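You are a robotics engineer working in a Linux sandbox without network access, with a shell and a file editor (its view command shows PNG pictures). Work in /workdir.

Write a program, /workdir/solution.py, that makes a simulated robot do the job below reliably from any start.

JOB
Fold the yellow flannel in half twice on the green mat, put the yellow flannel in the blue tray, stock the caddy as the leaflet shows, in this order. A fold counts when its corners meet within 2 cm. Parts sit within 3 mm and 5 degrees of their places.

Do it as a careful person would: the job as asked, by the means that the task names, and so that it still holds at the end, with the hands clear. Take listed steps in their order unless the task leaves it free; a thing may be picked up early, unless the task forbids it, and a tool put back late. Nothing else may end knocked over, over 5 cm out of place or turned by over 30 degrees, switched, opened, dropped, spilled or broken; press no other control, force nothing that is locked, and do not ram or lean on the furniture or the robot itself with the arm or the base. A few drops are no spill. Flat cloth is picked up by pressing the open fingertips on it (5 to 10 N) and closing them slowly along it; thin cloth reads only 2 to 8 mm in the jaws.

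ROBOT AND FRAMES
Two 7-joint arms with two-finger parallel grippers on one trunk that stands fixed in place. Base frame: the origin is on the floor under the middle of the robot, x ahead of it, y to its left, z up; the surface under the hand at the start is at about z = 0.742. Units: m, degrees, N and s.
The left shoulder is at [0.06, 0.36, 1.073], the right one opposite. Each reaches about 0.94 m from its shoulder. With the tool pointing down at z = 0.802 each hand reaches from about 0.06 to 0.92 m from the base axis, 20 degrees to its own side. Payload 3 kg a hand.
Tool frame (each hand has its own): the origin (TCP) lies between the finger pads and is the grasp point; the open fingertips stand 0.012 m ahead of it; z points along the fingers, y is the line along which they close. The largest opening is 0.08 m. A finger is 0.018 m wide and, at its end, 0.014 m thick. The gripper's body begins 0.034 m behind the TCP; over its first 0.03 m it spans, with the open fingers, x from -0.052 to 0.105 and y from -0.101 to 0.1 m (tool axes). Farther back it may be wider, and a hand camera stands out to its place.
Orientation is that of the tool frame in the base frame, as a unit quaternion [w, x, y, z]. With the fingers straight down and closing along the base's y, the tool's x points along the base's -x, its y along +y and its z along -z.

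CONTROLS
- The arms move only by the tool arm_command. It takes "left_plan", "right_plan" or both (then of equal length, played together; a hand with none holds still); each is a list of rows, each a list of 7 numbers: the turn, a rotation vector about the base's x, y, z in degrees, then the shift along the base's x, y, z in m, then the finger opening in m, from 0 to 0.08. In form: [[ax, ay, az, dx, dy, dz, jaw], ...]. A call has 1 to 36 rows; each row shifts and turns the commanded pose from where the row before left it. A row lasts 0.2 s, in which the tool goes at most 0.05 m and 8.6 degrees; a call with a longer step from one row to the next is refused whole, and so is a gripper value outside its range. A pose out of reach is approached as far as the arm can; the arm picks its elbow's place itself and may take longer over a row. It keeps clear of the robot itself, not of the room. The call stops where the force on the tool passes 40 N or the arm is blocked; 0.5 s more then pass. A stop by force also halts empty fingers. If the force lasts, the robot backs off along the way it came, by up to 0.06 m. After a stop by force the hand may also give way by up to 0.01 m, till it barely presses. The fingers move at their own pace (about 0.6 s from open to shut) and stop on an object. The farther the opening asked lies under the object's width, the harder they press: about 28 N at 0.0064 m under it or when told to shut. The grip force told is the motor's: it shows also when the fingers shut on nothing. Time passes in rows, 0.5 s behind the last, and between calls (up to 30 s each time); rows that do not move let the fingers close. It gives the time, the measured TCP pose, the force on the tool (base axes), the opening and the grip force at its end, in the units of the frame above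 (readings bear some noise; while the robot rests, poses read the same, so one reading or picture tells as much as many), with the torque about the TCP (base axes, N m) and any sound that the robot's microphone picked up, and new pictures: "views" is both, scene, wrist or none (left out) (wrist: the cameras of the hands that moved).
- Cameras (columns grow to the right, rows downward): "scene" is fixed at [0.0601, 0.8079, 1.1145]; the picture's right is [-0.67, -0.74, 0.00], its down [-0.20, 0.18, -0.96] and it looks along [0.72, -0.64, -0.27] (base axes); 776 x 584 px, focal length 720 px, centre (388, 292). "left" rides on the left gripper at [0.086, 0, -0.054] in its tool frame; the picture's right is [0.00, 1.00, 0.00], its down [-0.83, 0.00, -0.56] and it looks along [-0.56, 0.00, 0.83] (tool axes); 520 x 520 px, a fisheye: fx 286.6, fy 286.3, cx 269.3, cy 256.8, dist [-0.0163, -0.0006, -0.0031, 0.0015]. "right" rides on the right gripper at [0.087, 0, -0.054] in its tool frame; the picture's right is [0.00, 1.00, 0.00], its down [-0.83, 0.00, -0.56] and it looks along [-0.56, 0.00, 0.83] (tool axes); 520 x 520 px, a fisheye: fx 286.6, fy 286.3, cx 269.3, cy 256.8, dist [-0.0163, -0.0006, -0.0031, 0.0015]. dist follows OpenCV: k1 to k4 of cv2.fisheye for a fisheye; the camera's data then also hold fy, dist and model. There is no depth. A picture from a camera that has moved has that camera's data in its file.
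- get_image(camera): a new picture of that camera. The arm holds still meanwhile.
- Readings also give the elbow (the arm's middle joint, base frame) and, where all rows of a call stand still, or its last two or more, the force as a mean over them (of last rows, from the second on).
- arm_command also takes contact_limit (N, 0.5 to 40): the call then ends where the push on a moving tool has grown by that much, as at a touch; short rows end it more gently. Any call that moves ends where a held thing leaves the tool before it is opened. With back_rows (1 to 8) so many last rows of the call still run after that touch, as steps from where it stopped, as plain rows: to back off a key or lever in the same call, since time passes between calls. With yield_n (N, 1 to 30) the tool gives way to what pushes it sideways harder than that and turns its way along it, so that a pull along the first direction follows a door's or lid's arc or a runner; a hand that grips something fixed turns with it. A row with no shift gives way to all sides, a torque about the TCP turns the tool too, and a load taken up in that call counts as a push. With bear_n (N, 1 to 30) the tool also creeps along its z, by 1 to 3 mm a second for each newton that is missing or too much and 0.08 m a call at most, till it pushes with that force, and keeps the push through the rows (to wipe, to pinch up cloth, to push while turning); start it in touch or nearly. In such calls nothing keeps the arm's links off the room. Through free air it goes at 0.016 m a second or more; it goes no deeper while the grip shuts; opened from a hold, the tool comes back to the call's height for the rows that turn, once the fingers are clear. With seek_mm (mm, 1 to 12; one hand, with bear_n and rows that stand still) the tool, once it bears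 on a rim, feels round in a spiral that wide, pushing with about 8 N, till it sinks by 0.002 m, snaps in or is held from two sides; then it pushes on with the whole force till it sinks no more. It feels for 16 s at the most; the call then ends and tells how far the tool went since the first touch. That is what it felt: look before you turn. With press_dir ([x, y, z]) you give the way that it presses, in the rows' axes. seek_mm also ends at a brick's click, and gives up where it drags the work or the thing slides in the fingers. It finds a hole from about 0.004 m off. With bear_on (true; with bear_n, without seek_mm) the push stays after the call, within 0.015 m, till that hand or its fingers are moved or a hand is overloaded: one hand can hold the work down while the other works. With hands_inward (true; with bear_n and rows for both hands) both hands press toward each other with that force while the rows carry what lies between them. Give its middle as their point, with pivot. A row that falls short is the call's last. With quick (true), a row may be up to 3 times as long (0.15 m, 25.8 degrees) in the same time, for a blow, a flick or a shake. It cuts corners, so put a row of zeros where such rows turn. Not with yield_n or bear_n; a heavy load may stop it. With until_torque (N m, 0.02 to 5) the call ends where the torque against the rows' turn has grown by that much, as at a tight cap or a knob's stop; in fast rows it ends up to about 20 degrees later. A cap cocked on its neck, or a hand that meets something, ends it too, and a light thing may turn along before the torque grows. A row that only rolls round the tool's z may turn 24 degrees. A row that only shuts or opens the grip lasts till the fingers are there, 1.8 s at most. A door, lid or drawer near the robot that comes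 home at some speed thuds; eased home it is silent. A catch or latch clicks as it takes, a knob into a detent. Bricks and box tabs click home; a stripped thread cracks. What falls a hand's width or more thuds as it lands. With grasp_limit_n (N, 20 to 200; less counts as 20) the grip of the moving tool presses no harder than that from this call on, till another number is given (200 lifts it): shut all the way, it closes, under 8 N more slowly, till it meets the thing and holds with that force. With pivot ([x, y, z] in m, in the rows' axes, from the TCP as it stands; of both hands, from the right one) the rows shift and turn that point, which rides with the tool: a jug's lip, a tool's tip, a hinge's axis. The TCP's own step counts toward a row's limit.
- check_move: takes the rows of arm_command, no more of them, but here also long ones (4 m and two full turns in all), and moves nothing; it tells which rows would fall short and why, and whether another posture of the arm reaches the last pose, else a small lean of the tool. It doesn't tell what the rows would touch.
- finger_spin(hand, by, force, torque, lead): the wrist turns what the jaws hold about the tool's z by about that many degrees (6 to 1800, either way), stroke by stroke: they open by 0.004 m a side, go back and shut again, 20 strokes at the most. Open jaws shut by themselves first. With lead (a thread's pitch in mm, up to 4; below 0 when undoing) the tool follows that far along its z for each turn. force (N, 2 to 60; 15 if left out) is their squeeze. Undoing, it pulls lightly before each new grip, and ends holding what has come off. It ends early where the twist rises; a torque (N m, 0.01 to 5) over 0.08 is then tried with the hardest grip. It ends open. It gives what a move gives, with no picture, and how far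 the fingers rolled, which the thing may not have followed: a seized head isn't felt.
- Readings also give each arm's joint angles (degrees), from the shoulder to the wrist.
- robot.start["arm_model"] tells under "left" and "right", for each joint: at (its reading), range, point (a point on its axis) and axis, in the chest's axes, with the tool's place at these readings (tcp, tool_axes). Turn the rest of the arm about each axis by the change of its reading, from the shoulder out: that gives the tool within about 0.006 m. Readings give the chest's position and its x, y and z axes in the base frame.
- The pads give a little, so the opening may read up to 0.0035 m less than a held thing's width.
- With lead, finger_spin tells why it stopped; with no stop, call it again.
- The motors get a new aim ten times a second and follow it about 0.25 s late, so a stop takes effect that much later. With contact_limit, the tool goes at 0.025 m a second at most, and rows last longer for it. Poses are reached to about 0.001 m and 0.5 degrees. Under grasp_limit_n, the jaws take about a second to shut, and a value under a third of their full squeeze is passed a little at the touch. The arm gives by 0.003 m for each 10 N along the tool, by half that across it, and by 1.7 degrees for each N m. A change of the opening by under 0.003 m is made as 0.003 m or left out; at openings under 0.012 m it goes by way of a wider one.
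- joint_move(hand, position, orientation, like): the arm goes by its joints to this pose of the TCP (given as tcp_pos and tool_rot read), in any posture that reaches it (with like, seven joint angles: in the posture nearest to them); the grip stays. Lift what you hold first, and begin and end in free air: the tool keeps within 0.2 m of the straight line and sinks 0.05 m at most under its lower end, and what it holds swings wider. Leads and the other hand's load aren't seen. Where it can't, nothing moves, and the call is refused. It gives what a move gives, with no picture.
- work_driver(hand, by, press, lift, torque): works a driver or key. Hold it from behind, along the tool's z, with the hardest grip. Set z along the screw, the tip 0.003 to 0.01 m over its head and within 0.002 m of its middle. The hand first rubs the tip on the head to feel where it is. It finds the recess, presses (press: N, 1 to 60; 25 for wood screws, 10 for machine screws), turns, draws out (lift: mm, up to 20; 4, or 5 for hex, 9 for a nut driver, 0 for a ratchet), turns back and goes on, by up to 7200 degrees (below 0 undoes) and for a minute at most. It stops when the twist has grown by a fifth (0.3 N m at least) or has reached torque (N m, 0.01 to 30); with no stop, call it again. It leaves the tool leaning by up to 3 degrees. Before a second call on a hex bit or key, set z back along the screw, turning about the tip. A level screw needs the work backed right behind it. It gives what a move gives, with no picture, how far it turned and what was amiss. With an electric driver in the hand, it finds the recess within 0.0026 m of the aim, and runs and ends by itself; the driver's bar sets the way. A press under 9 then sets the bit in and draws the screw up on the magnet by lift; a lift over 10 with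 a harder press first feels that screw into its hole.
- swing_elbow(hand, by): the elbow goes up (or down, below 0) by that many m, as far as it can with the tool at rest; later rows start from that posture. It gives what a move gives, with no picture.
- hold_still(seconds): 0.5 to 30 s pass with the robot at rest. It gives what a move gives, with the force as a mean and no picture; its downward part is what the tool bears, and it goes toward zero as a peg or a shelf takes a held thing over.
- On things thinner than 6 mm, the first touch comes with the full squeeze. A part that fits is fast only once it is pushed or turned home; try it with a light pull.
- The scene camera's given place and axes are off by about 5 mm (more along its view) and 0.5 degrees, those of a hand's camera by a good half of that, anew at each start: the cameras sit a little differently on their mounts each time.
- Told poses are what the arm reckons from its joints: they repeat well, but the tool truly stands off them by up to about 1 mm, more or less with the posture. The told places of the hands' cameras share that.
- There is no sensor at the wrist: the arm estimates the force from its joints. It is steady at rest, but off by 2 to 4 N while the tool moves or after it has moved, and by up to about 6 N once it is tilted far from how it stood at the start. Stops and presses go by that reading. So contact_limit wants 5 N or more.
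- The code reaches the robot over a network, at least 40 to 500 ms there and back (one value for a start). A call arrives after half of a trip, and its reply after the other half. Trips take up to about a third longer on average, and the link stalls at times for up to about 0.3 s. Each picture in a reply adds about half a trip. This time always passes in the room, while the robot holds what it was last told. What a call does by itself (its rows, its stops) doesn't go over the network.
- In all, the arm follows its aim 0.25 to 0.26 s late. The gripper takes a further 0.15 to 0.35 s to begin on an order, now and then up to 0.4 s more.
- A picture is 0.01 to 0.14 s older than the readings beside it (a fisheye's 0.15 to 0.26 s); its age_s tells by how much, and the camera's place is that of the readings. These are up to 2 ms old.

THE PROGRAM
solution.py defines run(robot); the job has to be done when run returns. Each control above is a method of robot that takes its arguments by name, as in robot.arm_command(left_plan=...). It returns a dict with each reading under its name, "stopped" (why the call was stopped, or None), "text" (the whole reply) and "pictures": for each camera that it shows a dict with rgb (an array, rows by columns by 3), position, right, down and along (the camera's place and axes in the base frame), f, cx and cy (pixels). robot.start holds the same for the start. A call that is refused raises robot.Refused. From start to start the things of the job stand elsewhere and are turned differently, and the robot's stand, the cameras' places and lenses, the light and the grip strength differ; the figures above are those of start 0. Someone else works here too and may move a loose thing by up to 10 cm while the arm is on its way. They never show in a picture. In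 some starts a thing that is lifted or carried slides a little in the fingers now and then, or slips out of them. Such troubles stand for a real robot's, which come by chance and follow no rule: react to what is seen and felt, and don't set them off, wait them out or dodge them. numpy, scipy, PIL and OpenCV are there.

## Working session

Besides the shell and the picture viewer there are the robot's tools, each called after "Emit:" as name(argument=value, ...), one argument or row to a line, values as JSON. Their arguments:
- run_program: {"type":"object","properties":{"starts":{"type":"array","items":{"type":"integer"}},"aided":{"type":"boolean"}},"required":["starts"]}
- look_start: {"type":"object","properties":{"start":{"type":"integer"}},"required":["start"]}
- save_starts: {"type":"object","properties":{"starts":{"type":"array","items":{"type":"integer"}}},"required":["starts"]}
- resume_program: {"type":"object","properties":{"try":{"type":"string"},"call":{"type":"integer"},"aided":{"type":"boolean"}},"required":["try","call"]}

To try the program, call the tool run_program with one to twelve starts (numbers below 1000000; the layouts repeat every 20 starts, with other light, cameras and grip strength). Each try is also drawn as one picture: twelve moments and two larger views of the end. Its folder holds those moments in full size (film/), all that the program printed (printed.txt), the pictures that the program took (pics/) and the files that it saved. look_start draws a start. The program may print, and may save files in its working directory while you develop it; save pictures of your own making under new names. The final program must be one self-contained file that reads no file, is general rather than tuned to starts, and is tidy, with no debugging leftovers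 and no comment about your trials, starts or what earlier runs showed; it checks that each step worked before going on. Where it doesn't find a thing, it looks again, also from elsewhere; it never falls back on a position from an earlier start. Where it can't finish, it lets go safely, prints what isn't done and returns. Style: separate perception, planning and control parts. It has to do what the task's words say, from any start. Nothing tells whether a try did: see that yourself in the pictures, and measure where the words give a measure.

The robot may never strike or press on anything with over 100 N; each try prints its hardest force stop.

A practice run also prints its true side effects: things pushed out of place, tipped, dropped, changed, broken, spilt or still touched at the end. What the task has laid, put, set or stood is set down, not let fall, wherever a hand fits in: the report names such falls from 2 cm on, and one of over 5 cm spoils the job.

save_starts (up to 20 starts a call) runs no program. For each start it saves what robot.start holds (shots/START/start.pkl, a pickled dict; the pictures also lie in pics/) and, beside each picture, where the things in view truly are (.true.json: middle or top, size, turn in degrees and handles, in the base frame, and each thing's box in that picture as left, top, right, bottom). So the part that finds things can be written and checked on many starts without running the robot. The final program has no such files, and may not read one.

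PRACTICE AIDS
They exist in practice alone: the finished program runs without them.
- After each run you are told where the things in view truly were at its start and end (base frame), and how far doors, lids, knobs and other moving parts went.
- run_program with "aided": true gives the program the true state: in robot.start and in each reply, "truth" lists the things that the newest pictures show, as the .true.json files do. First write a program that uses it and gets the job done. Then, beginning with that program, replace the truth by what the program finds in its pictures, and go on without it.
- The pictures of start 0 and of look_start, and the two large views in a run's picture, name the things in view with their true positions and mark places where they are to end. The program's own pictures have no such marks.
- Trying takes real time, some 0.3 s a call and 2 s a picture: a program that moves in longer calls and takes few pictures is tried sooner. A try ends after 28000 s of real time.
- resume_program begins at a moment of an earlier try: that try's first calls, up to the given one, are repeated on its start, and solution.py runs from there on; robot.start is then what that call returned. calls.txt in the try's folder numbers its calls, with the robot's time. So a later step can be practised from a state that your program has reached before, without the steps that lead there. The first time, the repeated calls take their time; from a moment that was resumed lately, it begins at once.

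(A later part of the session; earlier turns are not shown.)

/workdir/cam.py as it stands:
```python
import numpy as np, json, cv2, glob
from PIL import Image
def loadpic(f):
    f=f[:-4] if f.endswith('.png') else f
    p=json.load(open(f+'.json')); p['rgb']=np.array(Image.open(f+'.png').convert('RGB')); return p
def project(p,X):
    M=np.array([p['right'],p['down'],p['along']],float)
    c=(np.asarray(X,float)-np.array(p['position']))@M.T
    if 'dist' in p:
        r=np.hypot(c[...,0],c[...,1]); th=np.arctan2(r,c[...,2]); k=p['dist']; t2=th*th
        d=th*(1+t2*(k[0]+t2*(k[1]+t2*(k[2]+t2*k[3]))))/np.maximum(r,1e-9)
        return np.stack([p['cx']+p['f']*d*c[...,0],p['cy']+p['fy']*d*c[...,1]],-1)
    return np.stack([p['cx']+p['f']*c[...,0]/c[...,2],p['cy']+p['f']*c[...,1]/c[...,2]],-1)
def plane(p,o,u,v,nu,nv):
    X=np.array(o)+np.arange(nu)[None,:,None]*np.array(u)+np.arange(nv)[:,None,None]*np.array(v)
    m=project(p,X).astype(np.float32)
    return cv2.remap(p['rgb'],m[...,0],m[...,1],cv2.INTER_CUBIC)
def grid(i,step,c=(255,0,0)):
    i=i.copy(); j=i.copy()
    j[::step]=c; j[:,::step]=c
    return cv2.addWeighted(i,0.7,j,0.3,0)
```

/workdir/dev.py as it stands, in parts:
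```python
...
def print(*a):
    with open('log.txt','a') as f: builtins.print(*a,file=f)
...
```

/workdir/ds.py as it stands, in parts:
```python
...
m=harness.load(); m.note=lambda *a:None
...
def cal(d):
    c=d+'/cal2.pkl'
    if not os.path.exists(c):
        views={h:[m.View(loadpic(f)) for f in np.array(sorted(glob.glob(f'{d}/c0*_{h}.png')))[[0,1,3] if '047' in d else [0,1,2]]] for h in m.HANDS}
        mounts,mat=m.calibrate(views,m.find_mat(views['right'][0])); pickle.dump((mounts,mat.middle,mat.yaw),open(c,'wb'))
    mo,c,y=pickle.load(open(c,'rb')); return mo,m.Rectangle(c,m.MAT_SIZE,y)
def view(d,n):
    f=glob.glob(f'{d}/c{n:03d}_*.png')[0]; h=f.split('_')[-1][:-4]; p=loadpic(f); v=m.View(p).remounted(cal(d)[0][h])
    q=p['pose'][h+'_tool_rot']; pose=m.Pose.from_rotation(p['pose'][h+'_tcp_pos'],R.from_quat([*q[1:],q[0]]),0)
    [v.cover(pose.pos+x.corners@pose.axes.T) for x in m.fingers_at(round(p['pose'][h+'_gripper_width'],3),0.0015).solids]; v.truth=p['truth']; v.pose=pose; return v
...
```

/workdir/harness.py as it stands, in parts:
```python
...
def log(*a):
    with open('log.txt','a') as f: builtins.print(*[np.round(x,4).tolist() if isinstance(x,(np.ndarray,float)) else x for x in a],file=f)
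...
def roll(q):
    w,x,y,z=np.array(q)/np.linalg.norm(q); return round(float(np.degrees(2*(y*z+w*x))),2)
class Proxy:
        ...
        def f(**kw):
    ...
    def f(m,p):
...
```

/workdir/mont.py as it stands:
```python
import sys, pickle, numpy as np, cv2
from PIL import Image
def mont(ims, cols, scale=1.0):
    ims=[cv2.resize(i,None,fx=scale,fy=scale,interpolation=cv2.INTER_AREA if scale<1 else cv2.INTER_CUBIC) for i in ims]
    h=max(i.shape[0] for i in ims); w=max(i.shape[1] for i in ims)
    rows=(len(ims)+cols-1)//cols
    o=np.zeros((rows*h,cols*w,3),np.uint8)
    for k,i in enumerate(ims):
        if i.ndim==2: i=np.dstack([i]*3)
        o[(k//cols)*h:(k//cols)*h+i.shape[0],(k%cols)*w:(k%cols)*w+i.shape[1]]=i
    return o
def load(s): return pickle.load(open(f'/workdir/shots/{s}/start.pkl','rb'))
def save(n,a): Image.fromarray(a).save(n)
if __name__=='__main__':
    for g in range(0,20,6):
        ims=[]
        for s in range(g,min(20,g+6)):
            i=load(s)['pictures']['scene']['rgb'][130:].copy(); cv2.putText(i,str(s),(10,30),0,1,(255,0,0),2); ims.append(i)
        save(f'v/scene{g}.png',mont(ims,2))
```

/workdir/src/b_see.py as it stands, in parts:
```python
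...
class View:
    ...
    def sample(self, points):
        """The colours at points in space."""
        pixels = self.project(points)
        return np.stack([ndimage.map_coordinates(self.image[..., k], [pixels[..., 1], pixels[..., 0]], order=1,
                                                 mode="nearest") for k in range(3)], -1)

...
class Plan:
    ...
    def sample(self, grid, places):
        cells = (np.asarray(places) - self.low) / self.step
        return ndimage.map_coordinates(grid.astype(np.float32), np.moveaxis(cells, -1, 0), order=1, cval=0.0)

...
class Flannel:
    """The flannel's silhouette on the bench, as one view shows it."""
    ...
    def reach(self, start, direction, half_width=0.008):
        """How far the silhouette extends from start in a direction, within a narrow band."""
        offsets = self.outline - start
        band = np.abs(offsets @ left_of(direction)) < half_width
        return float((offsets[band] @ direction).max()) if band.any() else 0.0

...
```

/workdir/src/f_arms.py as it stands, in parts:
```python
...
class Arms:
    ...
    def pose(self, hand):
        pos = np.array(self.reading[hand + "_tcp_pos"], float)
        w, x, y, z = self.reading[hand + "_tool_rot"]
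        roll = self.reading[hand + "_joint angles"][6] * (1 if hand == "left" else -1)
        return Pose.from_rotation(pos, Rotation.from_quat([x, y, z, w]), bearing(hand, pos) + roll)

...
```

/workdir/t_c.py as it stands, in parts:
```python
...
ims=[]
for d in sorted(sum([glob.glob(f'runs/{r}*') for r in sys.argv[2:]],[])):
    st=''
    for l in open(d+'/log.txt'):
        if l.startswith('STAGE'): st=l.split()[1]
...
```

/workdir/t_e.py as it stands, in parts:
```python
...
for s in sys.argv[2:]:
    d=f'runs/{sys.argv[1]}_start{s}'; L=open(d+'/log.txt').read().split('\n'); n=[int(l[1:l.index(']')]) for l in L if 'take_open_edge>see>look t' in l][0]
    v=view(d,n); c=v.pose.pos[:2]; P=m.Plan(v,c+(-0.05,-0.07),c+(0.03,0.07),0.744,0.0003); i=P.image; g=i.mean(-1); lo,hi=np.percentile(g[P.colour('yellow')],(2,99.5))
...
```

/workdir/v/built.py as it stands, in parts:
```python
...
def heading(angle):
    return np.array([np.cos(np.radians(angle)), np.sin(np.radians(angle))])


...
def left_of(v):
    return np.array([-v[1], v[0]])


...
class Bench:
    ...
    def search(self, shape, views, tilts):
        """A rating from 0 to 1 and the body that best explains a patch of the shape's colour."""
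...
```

```bash
cd /workdir; cat > t_x.py <<'E'
from ds import *
import sys,re,json,glob
from scipy import ndimage
def strip(f,place,inward,half=0.035,deep=0.03):
    along=m.left_of(inward); s=np.arange(-half,half,0.001); d=np.arange(0,deep,0.0003)
    rim=np.array([place+a*along-f.reach(place+a*along,-inward,0.002)*inward for a in s])
    pts=rim[:,None]+d[:,None]*inward
    rgb=f.view.sample(np.dstack([pts,np.full(pts.shape[:2],m.FLANNEL_Z)]))
    return rgb,d
def seam(rgb,d):
    L=np.log(rgb[...,0]+rgb[...,1]); L=ndimage.gaussian_filter1d(L,1.0,axis=0)
    g=np.abs(ndimage.gaussian_filter1d(L,1.5,axis=1,order=1)); g=ndimage.uniform_filter1d(g,3,axis=1)
    g=np.minimum(g/np.median(g[:,10:]),6); g[:,d<0.0028]=0
    acc=np.zeros(len(d)); pos=d.copy()*0
    for row in g:
        cand=np.stack([np.roll(acc,k)-1.0*abs(k) for k in(-2,-1,0,1,2)]); b=cand.argmax(0); src=(np.arange(len(d))-(b-2))%len(d)
        acc=cand.max(0)+row; pos=pos[src]+d
    return acc/len(g),pos/len(g),g
ims=[]
for dd in sorted(sum([glob.glob(f'runs/{r}*') for r in sys.argv[1:]],[])):
    for l in open(dd+'/log.txt'):
        if 'take_open_edge>see>look t' in l:
            n=int(l[1:l.index(']')]); v=view(dd,n); f=m.Flannel(v,cal(dd)[1].middle); c=v.pose.pos[:2]; inward=m.heading(v.pose.yaw)
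            rgb,d=strip(f,c,inward); acc,pos,g=seam(rgb,d); k=acc.argmax(); far=np.abs(pos-pos[k])>0.003
            i=rgb/np.median(rgb[...,0])*170; i=np.clip((i-100)*2.2,0,255).astype(np.uint8).transpose(1,0,2)[::-1]; i=cv2.resize(i,(233,100))
            G=cv2.resize((g.T[::-1]*42).astype(np.uint8),(233,100)); i=np.vstack([i,np.dstack([G]*3)]).copy()
            cv2.putText(i,f"{dd[5:].replace('start','')} {pos[k]*1000:.1f} s{acc[k]:.1f}/{acc[far].max():.1f}",(3,14),0,0.5,(255,255,255),1); ims.append(i)
save('v/a.png',mont(ims,7))
E
python3 t_x.py 062 057
```

```text
Traceback (most recent call last):
  File "/workdir/t_x.py", line 27, in <module>
    cv2.putText(i,f"{dd[5:].replace('start','')} {pos[k]*1000:.1f} s{acc[k]:.1f}/{acc[far].max():.1f}",(3,14),0,0.5,(255,255,255),1); ims.append(i)
                                                                                  ~~~~~~~~~~~~^^
ValueError: zero-size array to reduction operation maximum which has no identity
```

View /workdir/v/a.png

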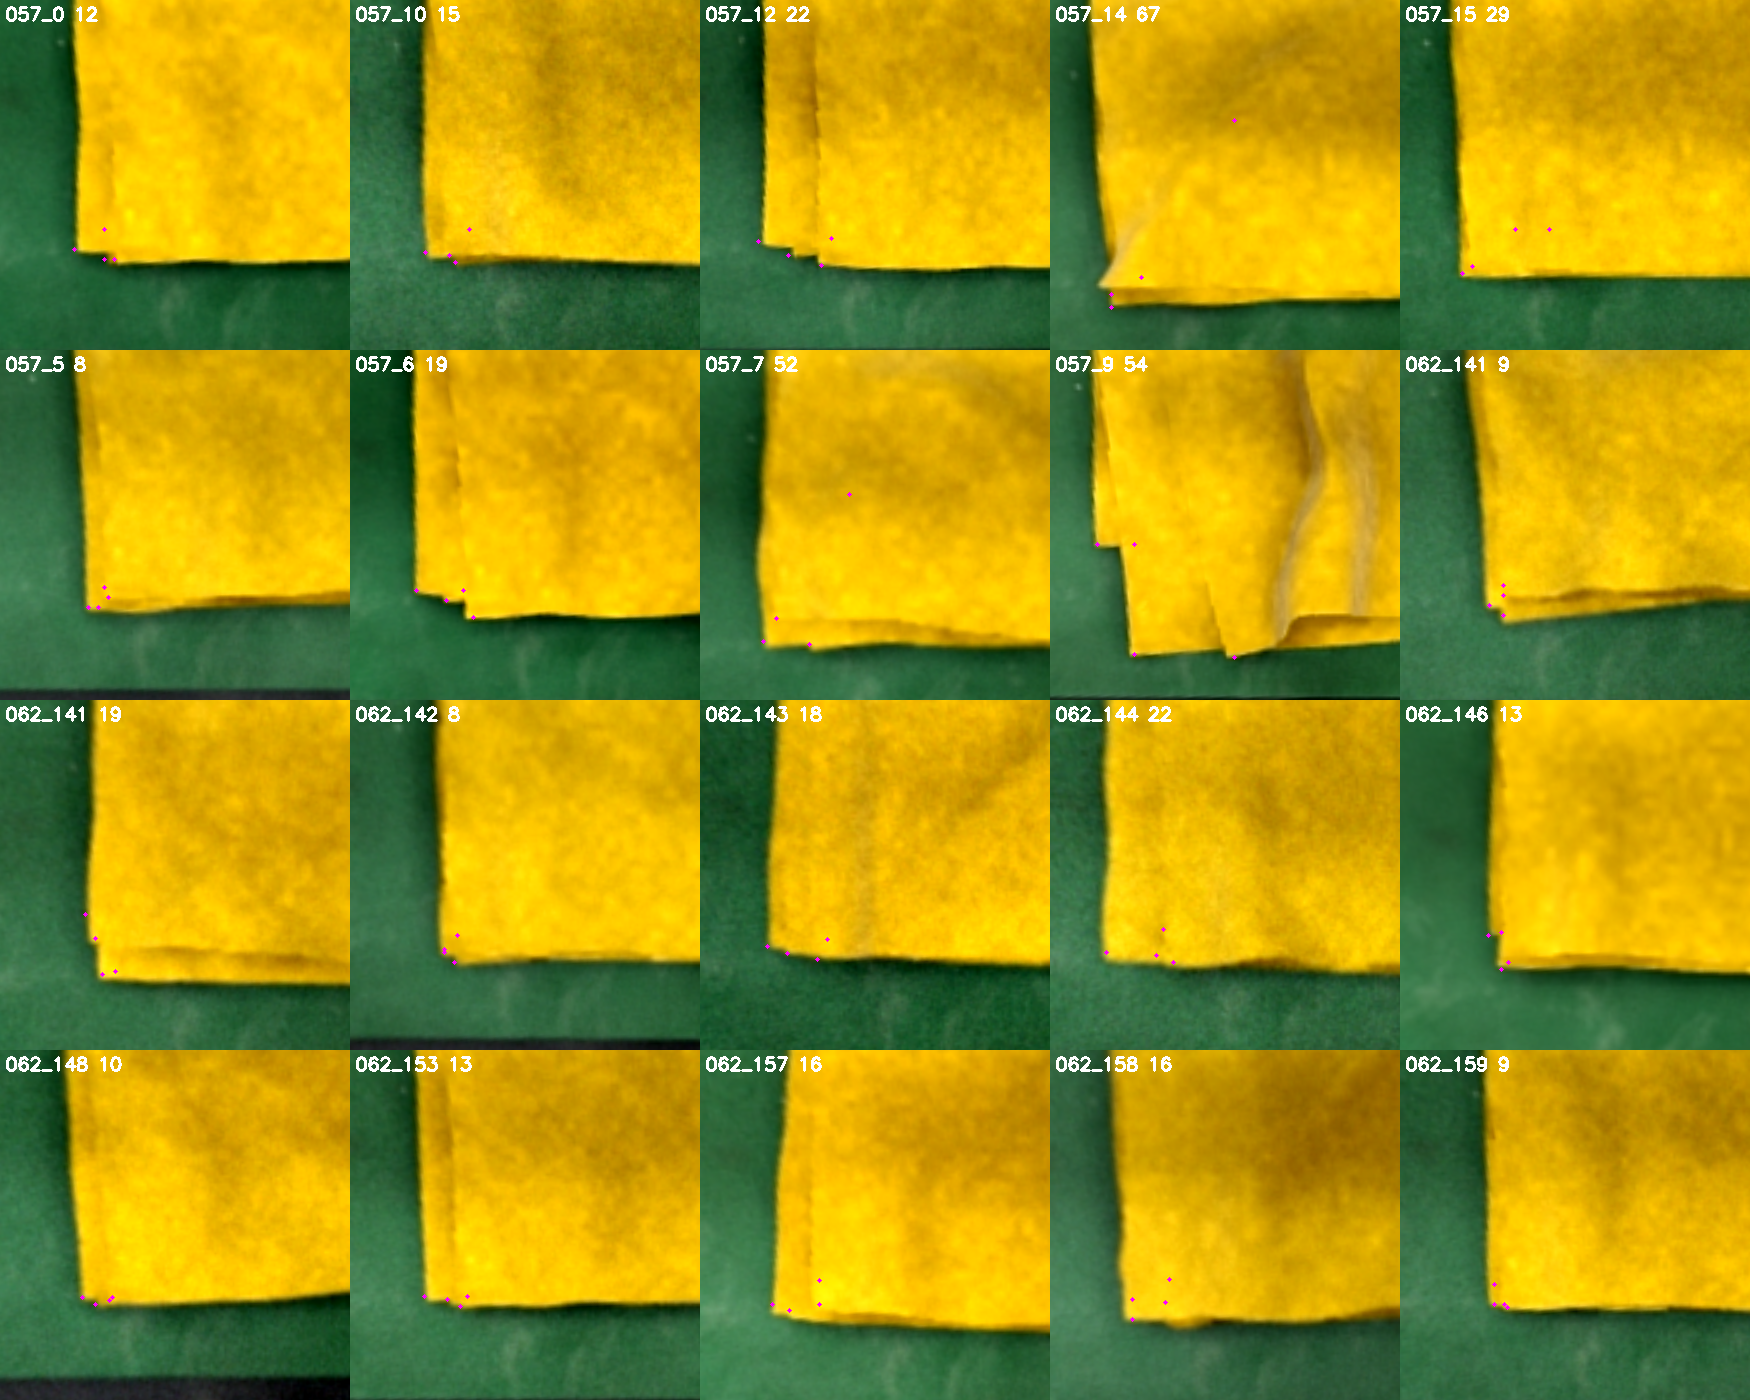

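```bash
cd /workdir; sed -i 's/{acc\[far\].max():.1f}//' t_x.py; python3 t_x.py 062 057 && echo ok
```

```text
ok
```

View /workdir/v/a.png

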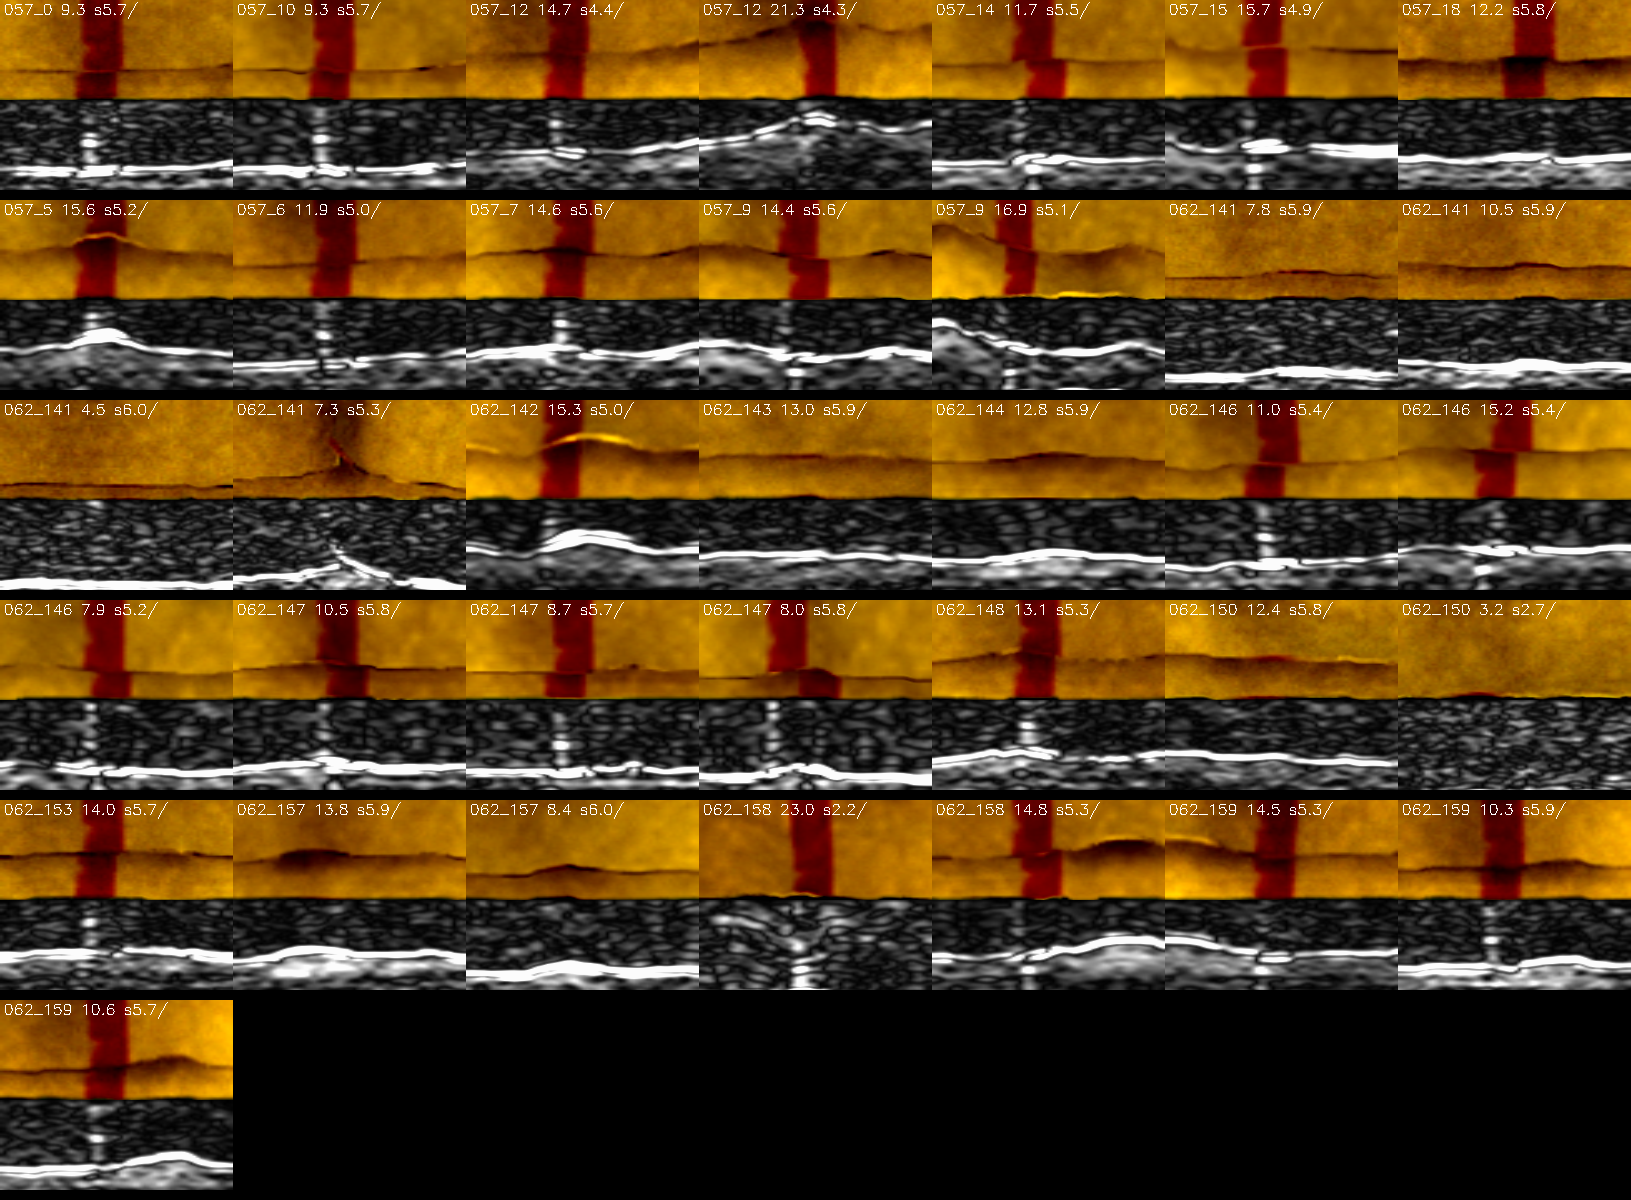

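```bash
cd /workdir; f(){ grep -A$3 -E "^\[$2\]" runs/062_start$1/log.txt | sed -E "s/\{'bear_n[^}]*\}/BEAR/; s/ T\[[^]]*\]//g" | cut -c1-290; }; f 147 235 12; echo; f 159 217 6; echo; f 150 124 8; echo; f 158 468 8; echo; grep -n -B1 -A22 'def clear_mat' src/h_stock.py; grep -n -A12 'def in_the_way\|def crowds\|def on_mat' src/*.py
```

```text
[235] pinch>touch_down>press t=515.1 r=9 BEAR  l:[0.7703, 0.0184, 0.7561] F[-1.1, -0.3, 8.1] w0.0386 g0.1 r0.18 r:[0.778, -0.268, 0.7559] F[-2.3, 0.9, 8.7] w0.0391 g0.1 r-0.08
[236] fold_first>pinch>level t=516.9 r=7 BEAR  l:[0.7704, 0.0184, 0.7561] F[-2.5, 0.0, 9.0] w0.0386 g0.1 r0.18 r:[0.7783, -0.268, 0.756] F[-0.3, 0.6, 8.5] w0.0386 g0.0 r0.4
[237] fold_first>pinch>level t=518.6 r=6 BEAR  l:[0.7707, 0.0183, 0.7562] F[-2.7, 0.8, 9.0] w0.0384 g0.1 r-0.63 r:[0.7784, -0.2678, 0.7563] F[-1.4, 0.2, 8.8] w0.0386 g0.0 r1.37
[238] fold_and_stow>fold_first>pinch t=521.4 r=12 BEAR  l:[0.772, 0.018, 0.7563] F[2.1, -2.1, 9.2] w0.0065 g21.3 r-0.71 r:[0.7819, -0.2676, 0.756] F[5.2, 1.9, 9.2] w0.0017 g2.3 r1.45
[239] fold_and_stow>fold_first>pinch t=523.6 r=9  STOP stopped in row 7 (right hand): the held thing left the tool; the commanded pose is now the l:[0.7698, 0.019, 0.7637] F[0.0, -0.9, 0.9] w0.0063 g20.3 r-1.12 r:[0.7775, -0.2678, 0.7614] F[1.5, 0.8, -2.3] w0.0011 g0.1 r2.27
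[240] carry>move>head_for t=525.9 r=9   l:[0.6531, 0.0256, 0.9314] F[0.1, -1.0, 2.4] w0.0063 g20.3 r0.16 r:[0.6532, -0.2601, 0.9319] F[2.5, 0.7, -1.8] w0.0011 g0.0 r-0.32
[241] carry>move>head_for t=527.6 r=6   l:[0.5379, 0.0247, 0.9324] F[-0.7, 1.0, 1.7] w0.0063 g20.8 r-0.24 r:[0.5373, -0.2597, 0.9321] F[3.1, 0.6, -1.3] w0.0011 g0.0 r0.08
[242] fold_first>lay_folded>wait t=529.3 r=5 {'seconds': 1.0} 
[243] carry>move>head_for t=533.2 r=20   l:[0.7723, 0.0247, 0.7621] F[-0.8, -0.4, 2.2] w0.0063 g20.4 r1.94 r:[0.7726, -0.2597, 0.762] F[0.3, 0.9, -1.8] w0.0011 g0.0 r0.32
[244] fold_first>lay_folded>grip t=534.5 r=5   l:[0.7723, 0.025, 0.7619] F[0.5, -0.9, 2.2] w0.0204 g0.1 r1.94 r:[0.7721, -0.2598, 0.7614] F[0.9, -0.5, -2.4] w0.0199 g0.0 r0.16
[245] fold_first>lay_folded>head_for t=536.4 r=6   l:[0.8125, 0.0256, 0.8121] F[2.7, -3.1, 1.3] w0.0204 g0.0 r8.88 r:[0.8129, -0.2599, 0.8116] F[2.0, 0.3, -2.3] w0.0199 g0.1 r0.16
STAGE first
[246] survey>move>head_for t=540.2 r=4   l:[0.5728, 0.2422, 1.002] F[-0.6, -1.8, 1.7] w0.08 g0.1 r0.11 r:[0.7021, -0.1168, 0.9421] F[2.0, -1.0, -1.9] w0.08 g0.1 r-0.11

[217] pinch>touch_down>press t=432.0 r=5 BEAR  l:[0.7347, 0.0843, 0.7556] F[0.2, -1.9, 9.1] w0.0386 g0.5 r0.25 r:[0.7546, -0.2049, 0.7561] F[-1.0, 0.3, 8.2] w0.0393 g0.2 r-0.16
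[218] fold_first>pinch>level t=433.6 r=4 BEAR  l:[0.7351, 0.0843, 0.7558] F[-0.6, 0.3, 9.3] w0.0383 g0.1 r-0.49 r:[0.7546, -0.2049, 0.7561] F[0.9, 0.1, 8.1] w0.0393 g0.1 r-0.32
[219] fold_and_stow>fold_first>pinch t=435.8 r=6 BEAR  l:[0.7367, 0.084, 0.7557] F[4.1, -0.4, 9.0] w0.0017 g1.8 r-0.49 r:[0.7544, -0.2035, 0.756] F[-0.4, 1.2, 9.1] w0.0033 g3.2 r-0.32
[220] fold_and_stow>fold_first>pinch t=437.7 r=4  STOP stopped in row 7 (left hand): the held thing left the tool; the commanded pose is now the  l:[0.7344, 0.0847, 0.7629] F[0.1, -1.9, 0.4] w0.0007 g0.1 r-1.05 r:[0.7542, -0.2043, 0.765] F[0.5, -0.1, -1.2] w0.003 g2.7 r-0.16
pinch False
redo a pinch came up empty
[221] fold_and_stow>put_down>grip t=439.2 r=3   l:[0.7344, 0.0848, 0.7627] F[0.1, -1.7, 0.5] w0.0502 g0.1 r-0.97

[124] lay_from_heap>take>pinch t=263.7 r=12 BEAR  l:[0.7521, -0.0629, 0.758] F[-0.1, -5.5, 8.2] w0.0021 g2.4 r-0.42
[125] lay_from_heap>take>pinch t=265.9 r=8   l:[0.7499, -0.0598, 0.7627] F[-0.4, -1.7, -1.9] w0.0009 g0.0 r0.36
diagonal 0.3354
[126] carry>move>head_for t=267.4 r=6  STOP stopped in row 3 (left hand): the held thing left the tool; the commanded pose is now the  l:[0.7136, -0.0629, 0.8087] F[0.6, -0.5, -2.1] w0.0009 g0.0 r1.78 r:[0.6635, -0.3836, 0.8818] F[-1.6, -0.3, 0.0] w0.003 g7.6 r0.1
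trouble stopped in row 3 (left hand): the held thing left the tool; the commanded pose is now the measured one
[127] open_out>put_down>head_for t=271.9 r=17   l:[0.7977, 0.0053, 0.8018] F[0.8, -1.7, -1.4] w0.0009 g0.1 r1.31 r:[0.7481, -0.3165, 0.8023] F[-0.6, -1.0, -0.6] w0.003 g7.7 r-0.01
[128] open_out>put_down>grip t=273.8 r=6   l:[0.7977, 0.0052, 0.8019] F[0.7, -1.8, -1.4] w0.0498 g0.1 r1.31 r:[0.748, -0.3164, 0.8024] F[-0.6, -1.1, -0.6] w0.0498 g0.0 r-0.01
[129] survey>move>head_for t=277.6 r=8   l:[0.5234, 0.2051, 1.0021] F[-0.9, 0.0, -0.2] w0.0798 g0.1 r-0.23 r:[0.6633, -0.155, 1.0017] F[-1.8, -1.4, -0.7] w0.0798 g0.1 r0.0
[130] see>look>wait t=278.9 r=2 {'seconds': 0.5} 

[468] see>look>wait t=938.1 r=4 {'seconds': 0.5} 
[469] take>see>look t= r=2 {'camera': 'left'}  [[0.662, -0.317, 0.837], [0.692, -0.299, 0.86], [0.667, -0.313, 0.853], [0.698, -0.199, 0.742]] 0.18
[470] take>first_possible>possible t= r=3  
[471] touch_down>move>head_for t=941.2 r=9  STOP stopped in row 8 (right hand): the force on the tool passed its limit at 40 N (the reading l:[0.6933, -0.1501, 0.8515] F[1.4, 2.3, 0.1] w0.0511 g0.0 r-3.76
trouble stopped in row 8 (right hand): the force on the tool passed its limit at 40 N (the readings are from after the stop) (hand on the other arm); the commanded pose is now the measured one
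[472] open_out>put_down>grip t=942.9 r=7   l:[0.6938, -0.1518, 0.8508] F[0.0, 2.8, 2.1] w0.0511 g0.1 r-3.24
[473] open_out>put_down>head_for t=946.3 r=27   l:[0.5214, 0.3541, 1.0014] F[1.2, -0.6, 0.6] w0.0511 g0.1 r0.11
[474] open_out>put_down>head_for t=950.5 r=30   r:[0.772, -0.0037, 0.8021] F[4.2, -0.5, -2.0] w0.005 g26.9 r-0.43
[475] open_out>put_down>grip t=951.8 r=9   r:[0.7722, -0.0041, 0.8024] F[4.1, -0.5, -2.1] w0.05 g0.0 r-0.42

262-
263:    def clear_mat(self):
264-        self.free_from, self.stood_aside = self.bench.mat.middle[1] + 0.32, []
265-        self.work(self.clear_next, lambda: not self.near_mat())
266-
267-    def stock(self):
268-        self.free_from, self.stood_aside = self.bench.mat.middle[1], []
269-        self.work(self.stock_next, lambda: not self.bench.loose())
270-
271-
```

```bash
cd /workdir; grep -n -B2 -A16 'def fingers_at' src/*.py | cut -c1-190; grep -n -A26 'def hand_room\|def hand_clear\|def clearance\|^HAND_' src/*.py | cut -c1-190 | head -70; grep -h -E '>pinch t=' runs/06[2]*/log.txt runs/05[7]*/log.txt | grep -v bear_n | grep -oE 'w0.00[0-9]+ g[0-9.]+' | awk '{w=substr($1,2)+0; g=substr($2,2)+0; if (g<3 || w<0.0014) print w,g}' | sort -n | uniq -c | tr '\n' ';'; grep -h 'other arm)' runs/0[45]*/log.txt runs/06*/log.txt | wc -l
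```

```text
src/c_parts.py-186-
src/c_parts.py-187-@lru_cache(maxsize=200)
src/c_parts.py:188:def fingers_at(jaw, margin=0.0):
src/c_parts.py-189-    """The two fingers in the tool frame."""
src/c_parts.py-190-    tip = [(y, z) for y in (-margin, 0.0145 + margin) for z in (TIP_AHEAD + margin, -0.008)]
src/c_parts.py-191-    root = [(-margin, -0.008), (0.0145 + margin, -0.008), (0.028 + margin, -0.024), (0.028 + margin, -0.04), (-margin, -0.04)]
src/c_parts.py-192-    return Shape("fingers", [Convex([(x * (FINGER_HALF_WIDTH + margin), way * (jaw / 2 + y), z) for x in (-1, 1) for y, z in profile])
src/c_parts.py-193-                             for way in (-1, 1) for profile in (tip, root)])
src/c_parts.py-194-
src/c_parts.py-195-
src/c_parts.py-196-def find_edges(view, body, others, reach):
src/c_parts.py-197-    """Where the picture has edges near the body's: its samples, their normals in the picture,
src/c_parts.py-198-    the pixels found up to reach away along these, and how sharp the edge is there."""
src/c_parts.py-199-    places, directions = body.edges_seen(view, others)
src/c_parts.py-200-    pixels = view.project(body.world(places))
src/c_parts.py-201-    along = view.project(body.world(places + 0.0005 * directions)) - pixels
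src/c_parts.py-202-    along /= np.linalg.norm(along, axis=1, keepdims=True) + 1e-9
src/c_parts.py-203-    normals, steps = along[:, ::-1] * [-1, 1], np.arange(-reach - 0.5, reach + 0.6, 0.5)
src/c_parts.py-204-    probes = (pixels[:, None, None] + steps[:, None, None] * normals[:, None, None]
      1 0.0005 0;      1 0.0005 0.1;      1 0.0005 0.2;      1 0.0005 0.3;      1 0.0006 0.1;      1 0.0007 0.1;      1 0.0008 0.1;      1 0.0009 0;      1 0.0011 0.1;      1 0.0013 22.8;      1 0.0013 34.6;      1 0.0027 2.9;      1 0.003 2.4;      1 0.003 2.5;      2 0.003 2.7;      1 0.003 2.8;3
```

```bash
cd /workdir; ls runs/062_start158/film | head -20; cat src/e_caddy.py | sed -n 1,110p
```

```text
00_0s.png
01_39s.png
02_88s.png
03_143s.png
04_201s.png
05_282s.png
06_396s.png
07_545s.png
08_721s.png
09_888s.png
10_1040s.png
11_1177s.png
# ======================================================================================
# Planning: moving the caddy's parts
# ======================================================================================

ROLL_MIDDLE, ROLL_RANGE = {"left": -45.0, "right": 45.0}, 150.0     # the wrist's turn from the shoulder's bearing
GRIP_HEIGHT = {"bottle": 0.056, "orange bob": 0.037, "grey bob": 0.04, "bar": 0.048}
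TILTS = sorted(range(-65, 66, 5), key=abs)
OPEN_BY, RELEASE_BY = 0.014, 0.008      # how much wider than a part the fingers stand before and after holding it
WEB_OPEN_BY = 0.01
EASY, BEARABLE = 1.0, 1.25              # limits for a pose's awkwardness
HOLE_DEPTH = CADDY.size[2] - HOLE_FLOOR
MOST_SLIDE = 0.0165                     # a part that slides farther down leaves the fingertips
CAMERA = np.array([0.086, 0.0, -0.054])     # in the tool frame


def twins(body):
    """The poses that look the same as this one, being turned about its own axis."""
    return [body.moved(turn * body.axes[:, 2], 0) for turn in range(0, 360, 10 if body.shape.is_round else 180)]


def tool_pose(hand, pos, axes):
    return Pose.from_rotation(pos, Rotation.from_matrix(axes), bearing(hand, pos) + ROLL_MIDDLE[hand])


def room_for(bench, hand, pose, jaw, obstacles, touched=None):
    """How far the hand and the wrist behind it stay from the bench, the leaflet and these bodies, up to 3 cm.
    The fingers may come close to the touched shape."""
    palm, fingers = Body(PALM, pose.pos, pose.axes), Body(fingers_at(round(jaw, 3)), pose.pos, pose.axes)
    wrist = wrist_centre(hand, pose)
    arm = unit(SHOULDER[hand] - wrist)
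    balls = wrist + np.array([[0, 0], [0, 0.06], [0, -0.06], [0.06, 0.05], [0.06, -0.05], [0.13, 0]]) @ [
        arm, unit(np.cross(arm, pose.axes[:, 2]))]
    gaps = [palm.points[:, 2].min() - MAT_Z, balls[:, 2].min() - 0.055 - MAT_Z,
            bench.leaflet_gap(palm.points), bench.leaflet_gap(fingers.points)]
    for other in obstacles:
        gaps += [palm.gap_to(other), spatial.distance.cdist(balls, other.points).min() - 0.055]
        gaps += [fingers.gap_to(other)] if other.shape is not touched else []
    return min(gaps)


def awkwardness(bench, hand, pose, jaw, obstacles, touched=None):
    """A cost for working in this pose; infinite where the arm does not reach it or has no room."""
    reach, roll = stretch(hand, pose), pose.yaw - bearing(hand, pose.pos)
    if reach > FULL_STRETCH - 0.003 or abs(roll - ROLL_MIDDLE[hand]) > ROLL_RANGE or np.linalg.norm(pose.lean) > 66:
        return np.inf
    room = room_for(bench, hand, pose, jaw, obstacles, touched)
    if room < 0.003:
        return np.inf
    return np.linalg.norm(pose.lean) / 60 + abs(roll) / 400 + 60 * max(0.014 - room, 0) + 40 * max(reach - 0.69, 0)


@dataclass(frozen=True, eq=False)
class Grip:
    """A hand on a body, and the body's width between the fingers."""
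    hand: str
    pose: Pose
    body: Body
    width: float

    def taking_to(self, goal):
        """The same grip when the body stands as goal does."""
        turn = goal.axes @ self.body.axes.T
        return replace(self, pose=tool_pose(self.hand, goal.pos + turn @ (self.pose.pos - self.body.pos), turn @ self.pose.axes), body=goal)

    def with_hand_at(self, pose):
        """The same grip when the hand has moved."""
        turn = pose.axes @ self.pose.axes.T
        return replace(self, pose=pose, body=Body(self.body.shape, pose.pos + turn @ (self.body.pos - self.pose.pos), turn @ self.body.axes))

    def cost(self, bench, open_by, obstacles, touched=None):
        return awkwardness(bench, self.hand, self.pose, self.width + open_by, obstacles, touched)


def grips_on(hand, body, tilt):
    """The grips near a part's top whose fingers close level, tipped about that line by tilt from the part's axis.
    Those that are tipped far stay a little short of the axis, which adds to the arm's reach."""
    height, lowest = GRIP_HEIGHT.get(body.shape.name, GRIP_HEIGHT["bar"]), body.corners[:, 2].min() + 0.018
    ends = [body] if body.shape.is_round or body.tilt < 45 else [body, body.moved(180 * body.axes[:, 0], 0)]
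    for end, turn in itertools.product(ends, range(0, 360, 10 if body.shape.is_round else 90)):
        short = np.sign(tilt) * (abs(tilt) > 35) * (0.006 if body.shape.is_round or turn % 180 else 0.011)
        pos, axes = end.world(at(-short * heading(turn), height + 0.004 * (abs(tilt) > 35))), end.axes @ Pose(UP, turn, tilt * heading(turn)).axes
        if abs(axes[2, 1]) < 0.13 and axes[2, 2] < -0.4:
            yield Grip(hand, tool_pose(hand, at(pos, max(pos[2], lowest)), axes), end, body.shape.size[0 if turn % 180 == 90 else 1])


def transfers(bench, body, goals, touched=None):
    """Ways to take a part to one of the goals, as the grips that pick it up and set it down; the easiest first."""
    others, found = bench.others(body.shape), []
    for hand, tilt in itertools.product(HANDS, TILTS):
        if found and body.tilt < 45 and abs(tilt) / 30 > min(way[0] for way in found) + 0.3:
            continue
        picks = sorted(((grip.cost(bench, OPEN_BY, others), grip) for grip in grips_on(hand, body, tilt)), key=lambda pick: pick[0])
        for cost, pick in picks[:1] if body.shape.is_round and body.tilt < 45 else picks:
            if cost < np.inf:
                places = [pick.taking_to(goal) for goal in goals]
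                found.append(min(((cost + place.cost(bench, RELEASE_BY, others, touched), pick, place) for place in places),
                                 key=lambda way: way[0]))
    return [way for way in sorted(found, key=lambda way: way[0]) if way[0] < np.inf]


def can_be_seated(bench, part, caddy, obstacles, limit):
    """Whether some grip puts the part in its place at a cost under the limit."""
    return any(grip.cost(bench, RELEASE_BY, obstacles, CADDY) < limit for tilt in TILTS if abs(tilt) / 60 < limit
               for hand in HANDS for grip in grips_on(hand, seated(part, caddy), tilt))


def can_be_stocked(bench, caddy, parts, limit):
    """Whether the hands could put these parts in, one after the other, if the caddy stood so."""
    return all(can_be_seated(bench, part, caddy, [caddy] + [seated(other, caddy) for other in PARTS if other not in parts[k:]], limit)
               for k, part in reversed(list(enumerate(parts))))
```

```bash
cd /workdir; grep -n -A6 '^PALM' src/*.py | cut -c1-220; grep -n -A12 'def gap_to' src/*.py | cut -c1-200; grep -n -A14 'def near_mat' src/h_stock.py | cut -c1-200; grep -h 'other arm)' runs/0[45]*/log.txt runs/06*/log.txt | cut -c1-120;  grep -l 'other arm)' runs/0[45]*/log.txt runs/06*/log.txt; grep -h '^side' runs/05*/log.txt runs/06*/log.txt | awk '{print $2}' | sort -n | head -12 | tr '\n' ' '; echo; grep -h '^diagonal' runs/05*/log.txt runs/06*/log.txt | awk '{print $2}' | sort -n | head -12 | tr '\n' ' '; cat mock.py | head -50; cat t_mock.py
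```

```text
src/c_parts.py:180:PALM = Shape("palm, with its box, its camera and the flange", [
src/c_parts.py-181-    Convex([(x * thick, way * y, z) for x in (-1, 1) for way in (-1, 1)
src/c_parts.py-182-            for thick, y, z in ((0.02, 0.101, -0.034), (0.021, 0.101, -0.1), (0.031, 0.04, -0.05), (0.031, 0.04, -0.11))]),
src/c_parts.py-183-    cuboid((-0.053, -0.018, -0.085), (0, 0.018, -0.043)), cuboid((0.075, -0.018, -0.09), (0.113, 0.018, -0.044)),
src/c_parts.py-184-    cuboid((0, -0.018, -0.11), (0.09, 0.018, -0.062)), turned((0.046, -0.2), (0.046, -0.098))])
src/c_parts.py-185-
src/c_parts.py-186-
src/c_parts.py:149:    def gap_to(self, other):
src/c_parts.py-150-        """About how far the bodies are apart, if that is under 3 cm; below 0 if they meet."""
src/c_parts.py-151-        gaps = [0.03]
src/c_parts.py-152-        for one, two in ((self, other), (other, self)):
src/c_parts.py-153-            near = two.points[np.all((two.points > one.points.min(0) - 0.03) & (two.points < one.points.max(0) + 0.03), axis=1)]
src/c_parts.py-154-            gaps += [one.outside_by(near).min()] if len(near) else []
src/c_parts.py-155-        return min(gaps)
src/c_parts.py-156-
src/c_parts.py-157-    def moved(self, turn, shift, about=None):
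src/c_parts.py-158-        """The body turned by a rotation vector about a point (its middle), then shifted."""
src/c_parts.py-159-        matrix, about = Rotation.from_rotvec(turn, degrees=True).as_matrix(), self.middle if about is None else about
src/c_parts.py-160-        return Body(self.shape, about + matrix @ (self.pos - about) + shift, matrix @ self.axes)
src/c_parts.py-161-
253:    def near_mat(self):
254-        """The parts that the left hand could brush while it works on the flannel; the taller, the farther out."""
255-        return [body for body in self.bench.loose()
256-                if body.middle[1] - self.bench.mat.middle[1] < 0.17 + 1.3 * np.ptp(body.corners[:, 2])]
257-
258-    def clear_next(self):
259-        body = self.near_mat()[0]
260-        if not self.stand_aside(body):
261-            self.make_room(body)
262-
263-    def clear_mat(self):
264-        self.free_from, self.stood_aside = self.bench.mat.middle[1] + 0.32, []
265-        self.work(self.clear_next, lambda: not self.near_mat())
266-
267-    def stock(self):
trouble stopped in row 11 (left hand): the force on the tool passed its limit at 45 N (the readings are from after the s
[369] open_out>lay_again>pinch t=729.9 r=4  STOP stopped in row 2 (left hand): the arm was blocked (arm near the other a
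trouble stopped in row 8 (right hand): the force on the tool passed its limit at 40 N (the readings are from after the s
runs/062_start150/log.txt
runs/062_start158/log.txt
0.1051 0.1085 0.1437 0.149 0.1568 0.1781 0.1861 0.192 0.1928 0.1962 0.1965 0.2008 
0.2082 0.2186 0.2192 0.2206 0.2283 0.2451 0.2487 0.2488 0.2532 0.2558 0.2569 0.257 """A kinematic stand-in for the robot, to catch coding errors: pictures come from a list of files."""
import pickle,numpy as np
from scipy.spatial.transform import Rotation as R
from cam import loadpic
class Mock:
    class Refused(Exception): pass
    def __init__(s,m,pics,start=16):
        s.m=m; s.start=pickle.load(open(f'/workdir/shots/{start}/start.pkl','rb')); s.r=dict(s.start); s.pics=list(pics); s.t=0; s.worst=0
        s.yaw={h:0.0 for h in m.HANDS}
    def hold_still(s,seconds): s.t+=seconds; return dict(s.r)
    def check_move(s,**k): return {'text':'every row is in reach'}
    def get_image(s,camera):
        p=s.pics.pop(0) if len(s.pics)>1 else s.pics[0]; return {'pictures':{camera:loadpic(p)}}
    def arm_command(s,**k):
        m=s.m
        for h in m.HANDS:
            rows=k.get(h+'_plan')
            if rows is None: continue
            assert 1<=len(rows)<=36
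            for r in rows:
                assert np.linalg.norm(r[:3])<=8.6 and np.linalg.norm(r[3:6])<=0.05 and 0<=r[6]<=0.08,r
                w,x,y,z=s.r[h+'_tool_rot']; q=R.from_rotvec(r[:3],degrees=True)*R.from_quat([x,y,z,w]); x,y,z,w=q.as_quat()
                s.r[h+'_tool_rot']=[w,x,y,z]; s.r[h+'_tcp_pos']=np.array(s.r[h+'_tcp_pos'])+r[3:6]; s.r[h+'_gripper_width']=max(r[6],0.003)
                P=m.Pose.from_rotation(s.r[h+'_tcp_pos'],q,s.yaw[h]); s.yaw[h]=P.yaw
                j=list(s.r[h+'_joint angles']); j[6]=(P.yaw-m.bearing(h,P.pos))*(1 if h=='left' else -1); s.r[h+'_joint angles']=j
                st=m.stretch(h,P); rel=P.yaw-m.bearing(h,P.pos)
                if st>0.712 or not(-209<rel*(1 if h=='left' else -1)<119): print('  LIMIT',h,P.pos.round(3),round(P.yaw),P.lean.round(),round(st,3))
            n=len(rows)
        s.t+=0.2*n+0.7; s.r['stopped']=None; return dict(s.r)
import harness,numpy as np,mock,dataclasses,glob
m=harness.load(); np.set_printoptions(precision=3,suppress=True); m.note=lambda *a:print('  ',*a)
r='runs/049_start16/'; q='runs/056_start16/'
pics=sorted(glob.glob(r+'c0[2-7]*.png')); print([p[-14:] for p in pics])
R=mock.Mock(m,pics[:])
A,F=harness.resumed(m,R,'049_start16')
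s=F.open_out()
R.pics=[q+'c003_right.png']; fl=F.fold_first(*s)
R.pics=[q+'c010_left.png',q+'c017_left.png',q+'c036_right.png']; F.fold_second(fl)
R.pics=[r+'c003_right.png',q+'c036_right.png',q+'c059_right.png']; F.lay_in_tray(); print(R.t)
for x,y in ((0.758,-0.22),(0.808,-0.12),(0.808,-0.02),(0.758,0.08),(0.758,-0.12)):
    G=m.Folder(A,m.Rectangle(np.array([x,y]),m.MAT_SIZE,0)); print(x,y,'lane',round(G.lane-y,3),'far',round(G.far,3),G.hover('left',G.far,0.135,0.055).lean,G.hover('right',G.far,-0.25,0.055).lean,
      [np.hypot(*p.lean).round() for p in m.way_into_tray(m.Rectangle(np.array([x-0.03,y-0.34]),np.array([.225,.225]),0),np.array([x-0.02,y-0.05]))])
```

```bash
cd /workdir; cat > t_g1.py <<'E'
import glob,re,sys,numpy as np,json
R=[]
for d in sorted(sum([glob.glob(f'runs/{r}*') for r in sys.argv[1:]],[])):
    C=None; st=''
    for l in open(d+'/log.txt'):
        mm=re.search(r'(\[\[.*\]\]) ([\d.]+)\s*$',l)
        if l.startswith('[') and mm: C=np.array(json.loads(mm[1]))
        if l.startswith('STAGE'): st=l.split()[1]
        if l.startswith('box') and st=='first':
            v=[float(x) for x in re.findall(r'-?[\d.]+',l)]; o=np.argsort(C[:,1]); g=[np.linalg.norm(C[a]-C[b])*1000 for a,b in(o[:2],o[2:])]
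            R.append((max(g),f"{d[5:].replace('start','')} gaps {g[0]:.0f} {g[1]:.0f} box {v[0]*1000:.0f} {v[1]*1000:.0f} a{v[3]:.3f} f{v[4]:.3f}")); st=''
for r in sorted(R): print(r[1])
E
python3 t_g1.py 062
```

```text
062_146 gaps 2 2 box 166 323 a1.023 f0.955
062_159 gaps 2 3 box 167 319 a1.013 f0.955
062_144 gaps 3 3 box 167 324 a1.028 f0.958
062_159 gaps 3 3 box 166 325 a1.035 f0.963
062_159 gaps 4 2 box 167 322 a1.011 f0.948
062_147 gaps 3 4 box 168 324 a1.012 f0.936
062_153 gaps 4 3 box 168 320 a1.012 f0.948
062_157 gaps 5 4 box 167 324 a1.024 f0.951
062_148 gaps 5 3 box 166 324 a1.027 f0.955
062_141 gaps 5 3 box 164 322 a0.994 f0.947
062_147 gaps 5 2 box 165 325 a1.031 f0.966
062_141 gaps 5 5 box 162 324 a1.002 f0.955
062_141 gaps 6 4 box 169 324 a1.013 f0.930
062_157 gaps 2 9 box 165 322 a0.997 f0.943
062_146 gaps 11 5 box 167 324 a1.008 f0.937
062_142 gaps 3 12 box 168 326 a1.030 f0.947
062_150 gaps 13 3 box 168 324 a1.030 f0.955
062_143 gaps 4 14 box 163 326 a0.998 f0.946
062_146 gaps 4 15 box 168 326 a1.023 f0.938
062_147 gaps 11 16 box 168 331 a1.025 f0.926
062_158 gaps 20 4 box 168 321 a1.016 f0.947
062_159 gaps 25 26 box 177 324 a1.080 f0.948
062_150 gaps 15 29 box 175 331 a1.039 f0.901
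062_158 gaps 29 30 box 176 328 a1.073 f0.934
062_147 gaps 188 72 box 277 234 a0.891 f0.690
```

```bash
cd /workdir; cat > t_tq.py <<'E'
import glob,re,sys,numpy as np,json
D=[]
for d in sorted(glob.glob('runs/062*')):
    L=[l for l in open(d+'/log.txt') if l.startswith('[')]
    for i,l in enumerate(L):
        if 'pinch>touch_down>press' in l and any(k in L[i+1] for k in('fold_first','take_open_edge')):
            ax=1 if 'fold_first' in L[i+1] else 0
            a=[json.loads(x)[ax] for x in re.findall(r' T(\[[^]]*\])',L[i-1])]; b=[json.loads(x)[ax] for x in re.findall(r' T(\[[^]]*\])',l)]
            D+=[(ax,p,q) for p,q in zip(a,b)]
D=np.array(D)
for ax in(0,1):
    E=D[D[:,0]==ax]; print(ax,len(E),'rms press',np.sqrt((E[:,2]**2).mean()).round(3),'rms diff',np.sqrt(((E[:,2]-E[:,1])**2).mean()).round(3))
E
python3 t_tq.py
```

```text
0 24 rms press 0.253 rms diff 0.155
1 56 rms press 0.207 rms diff 0.143
```

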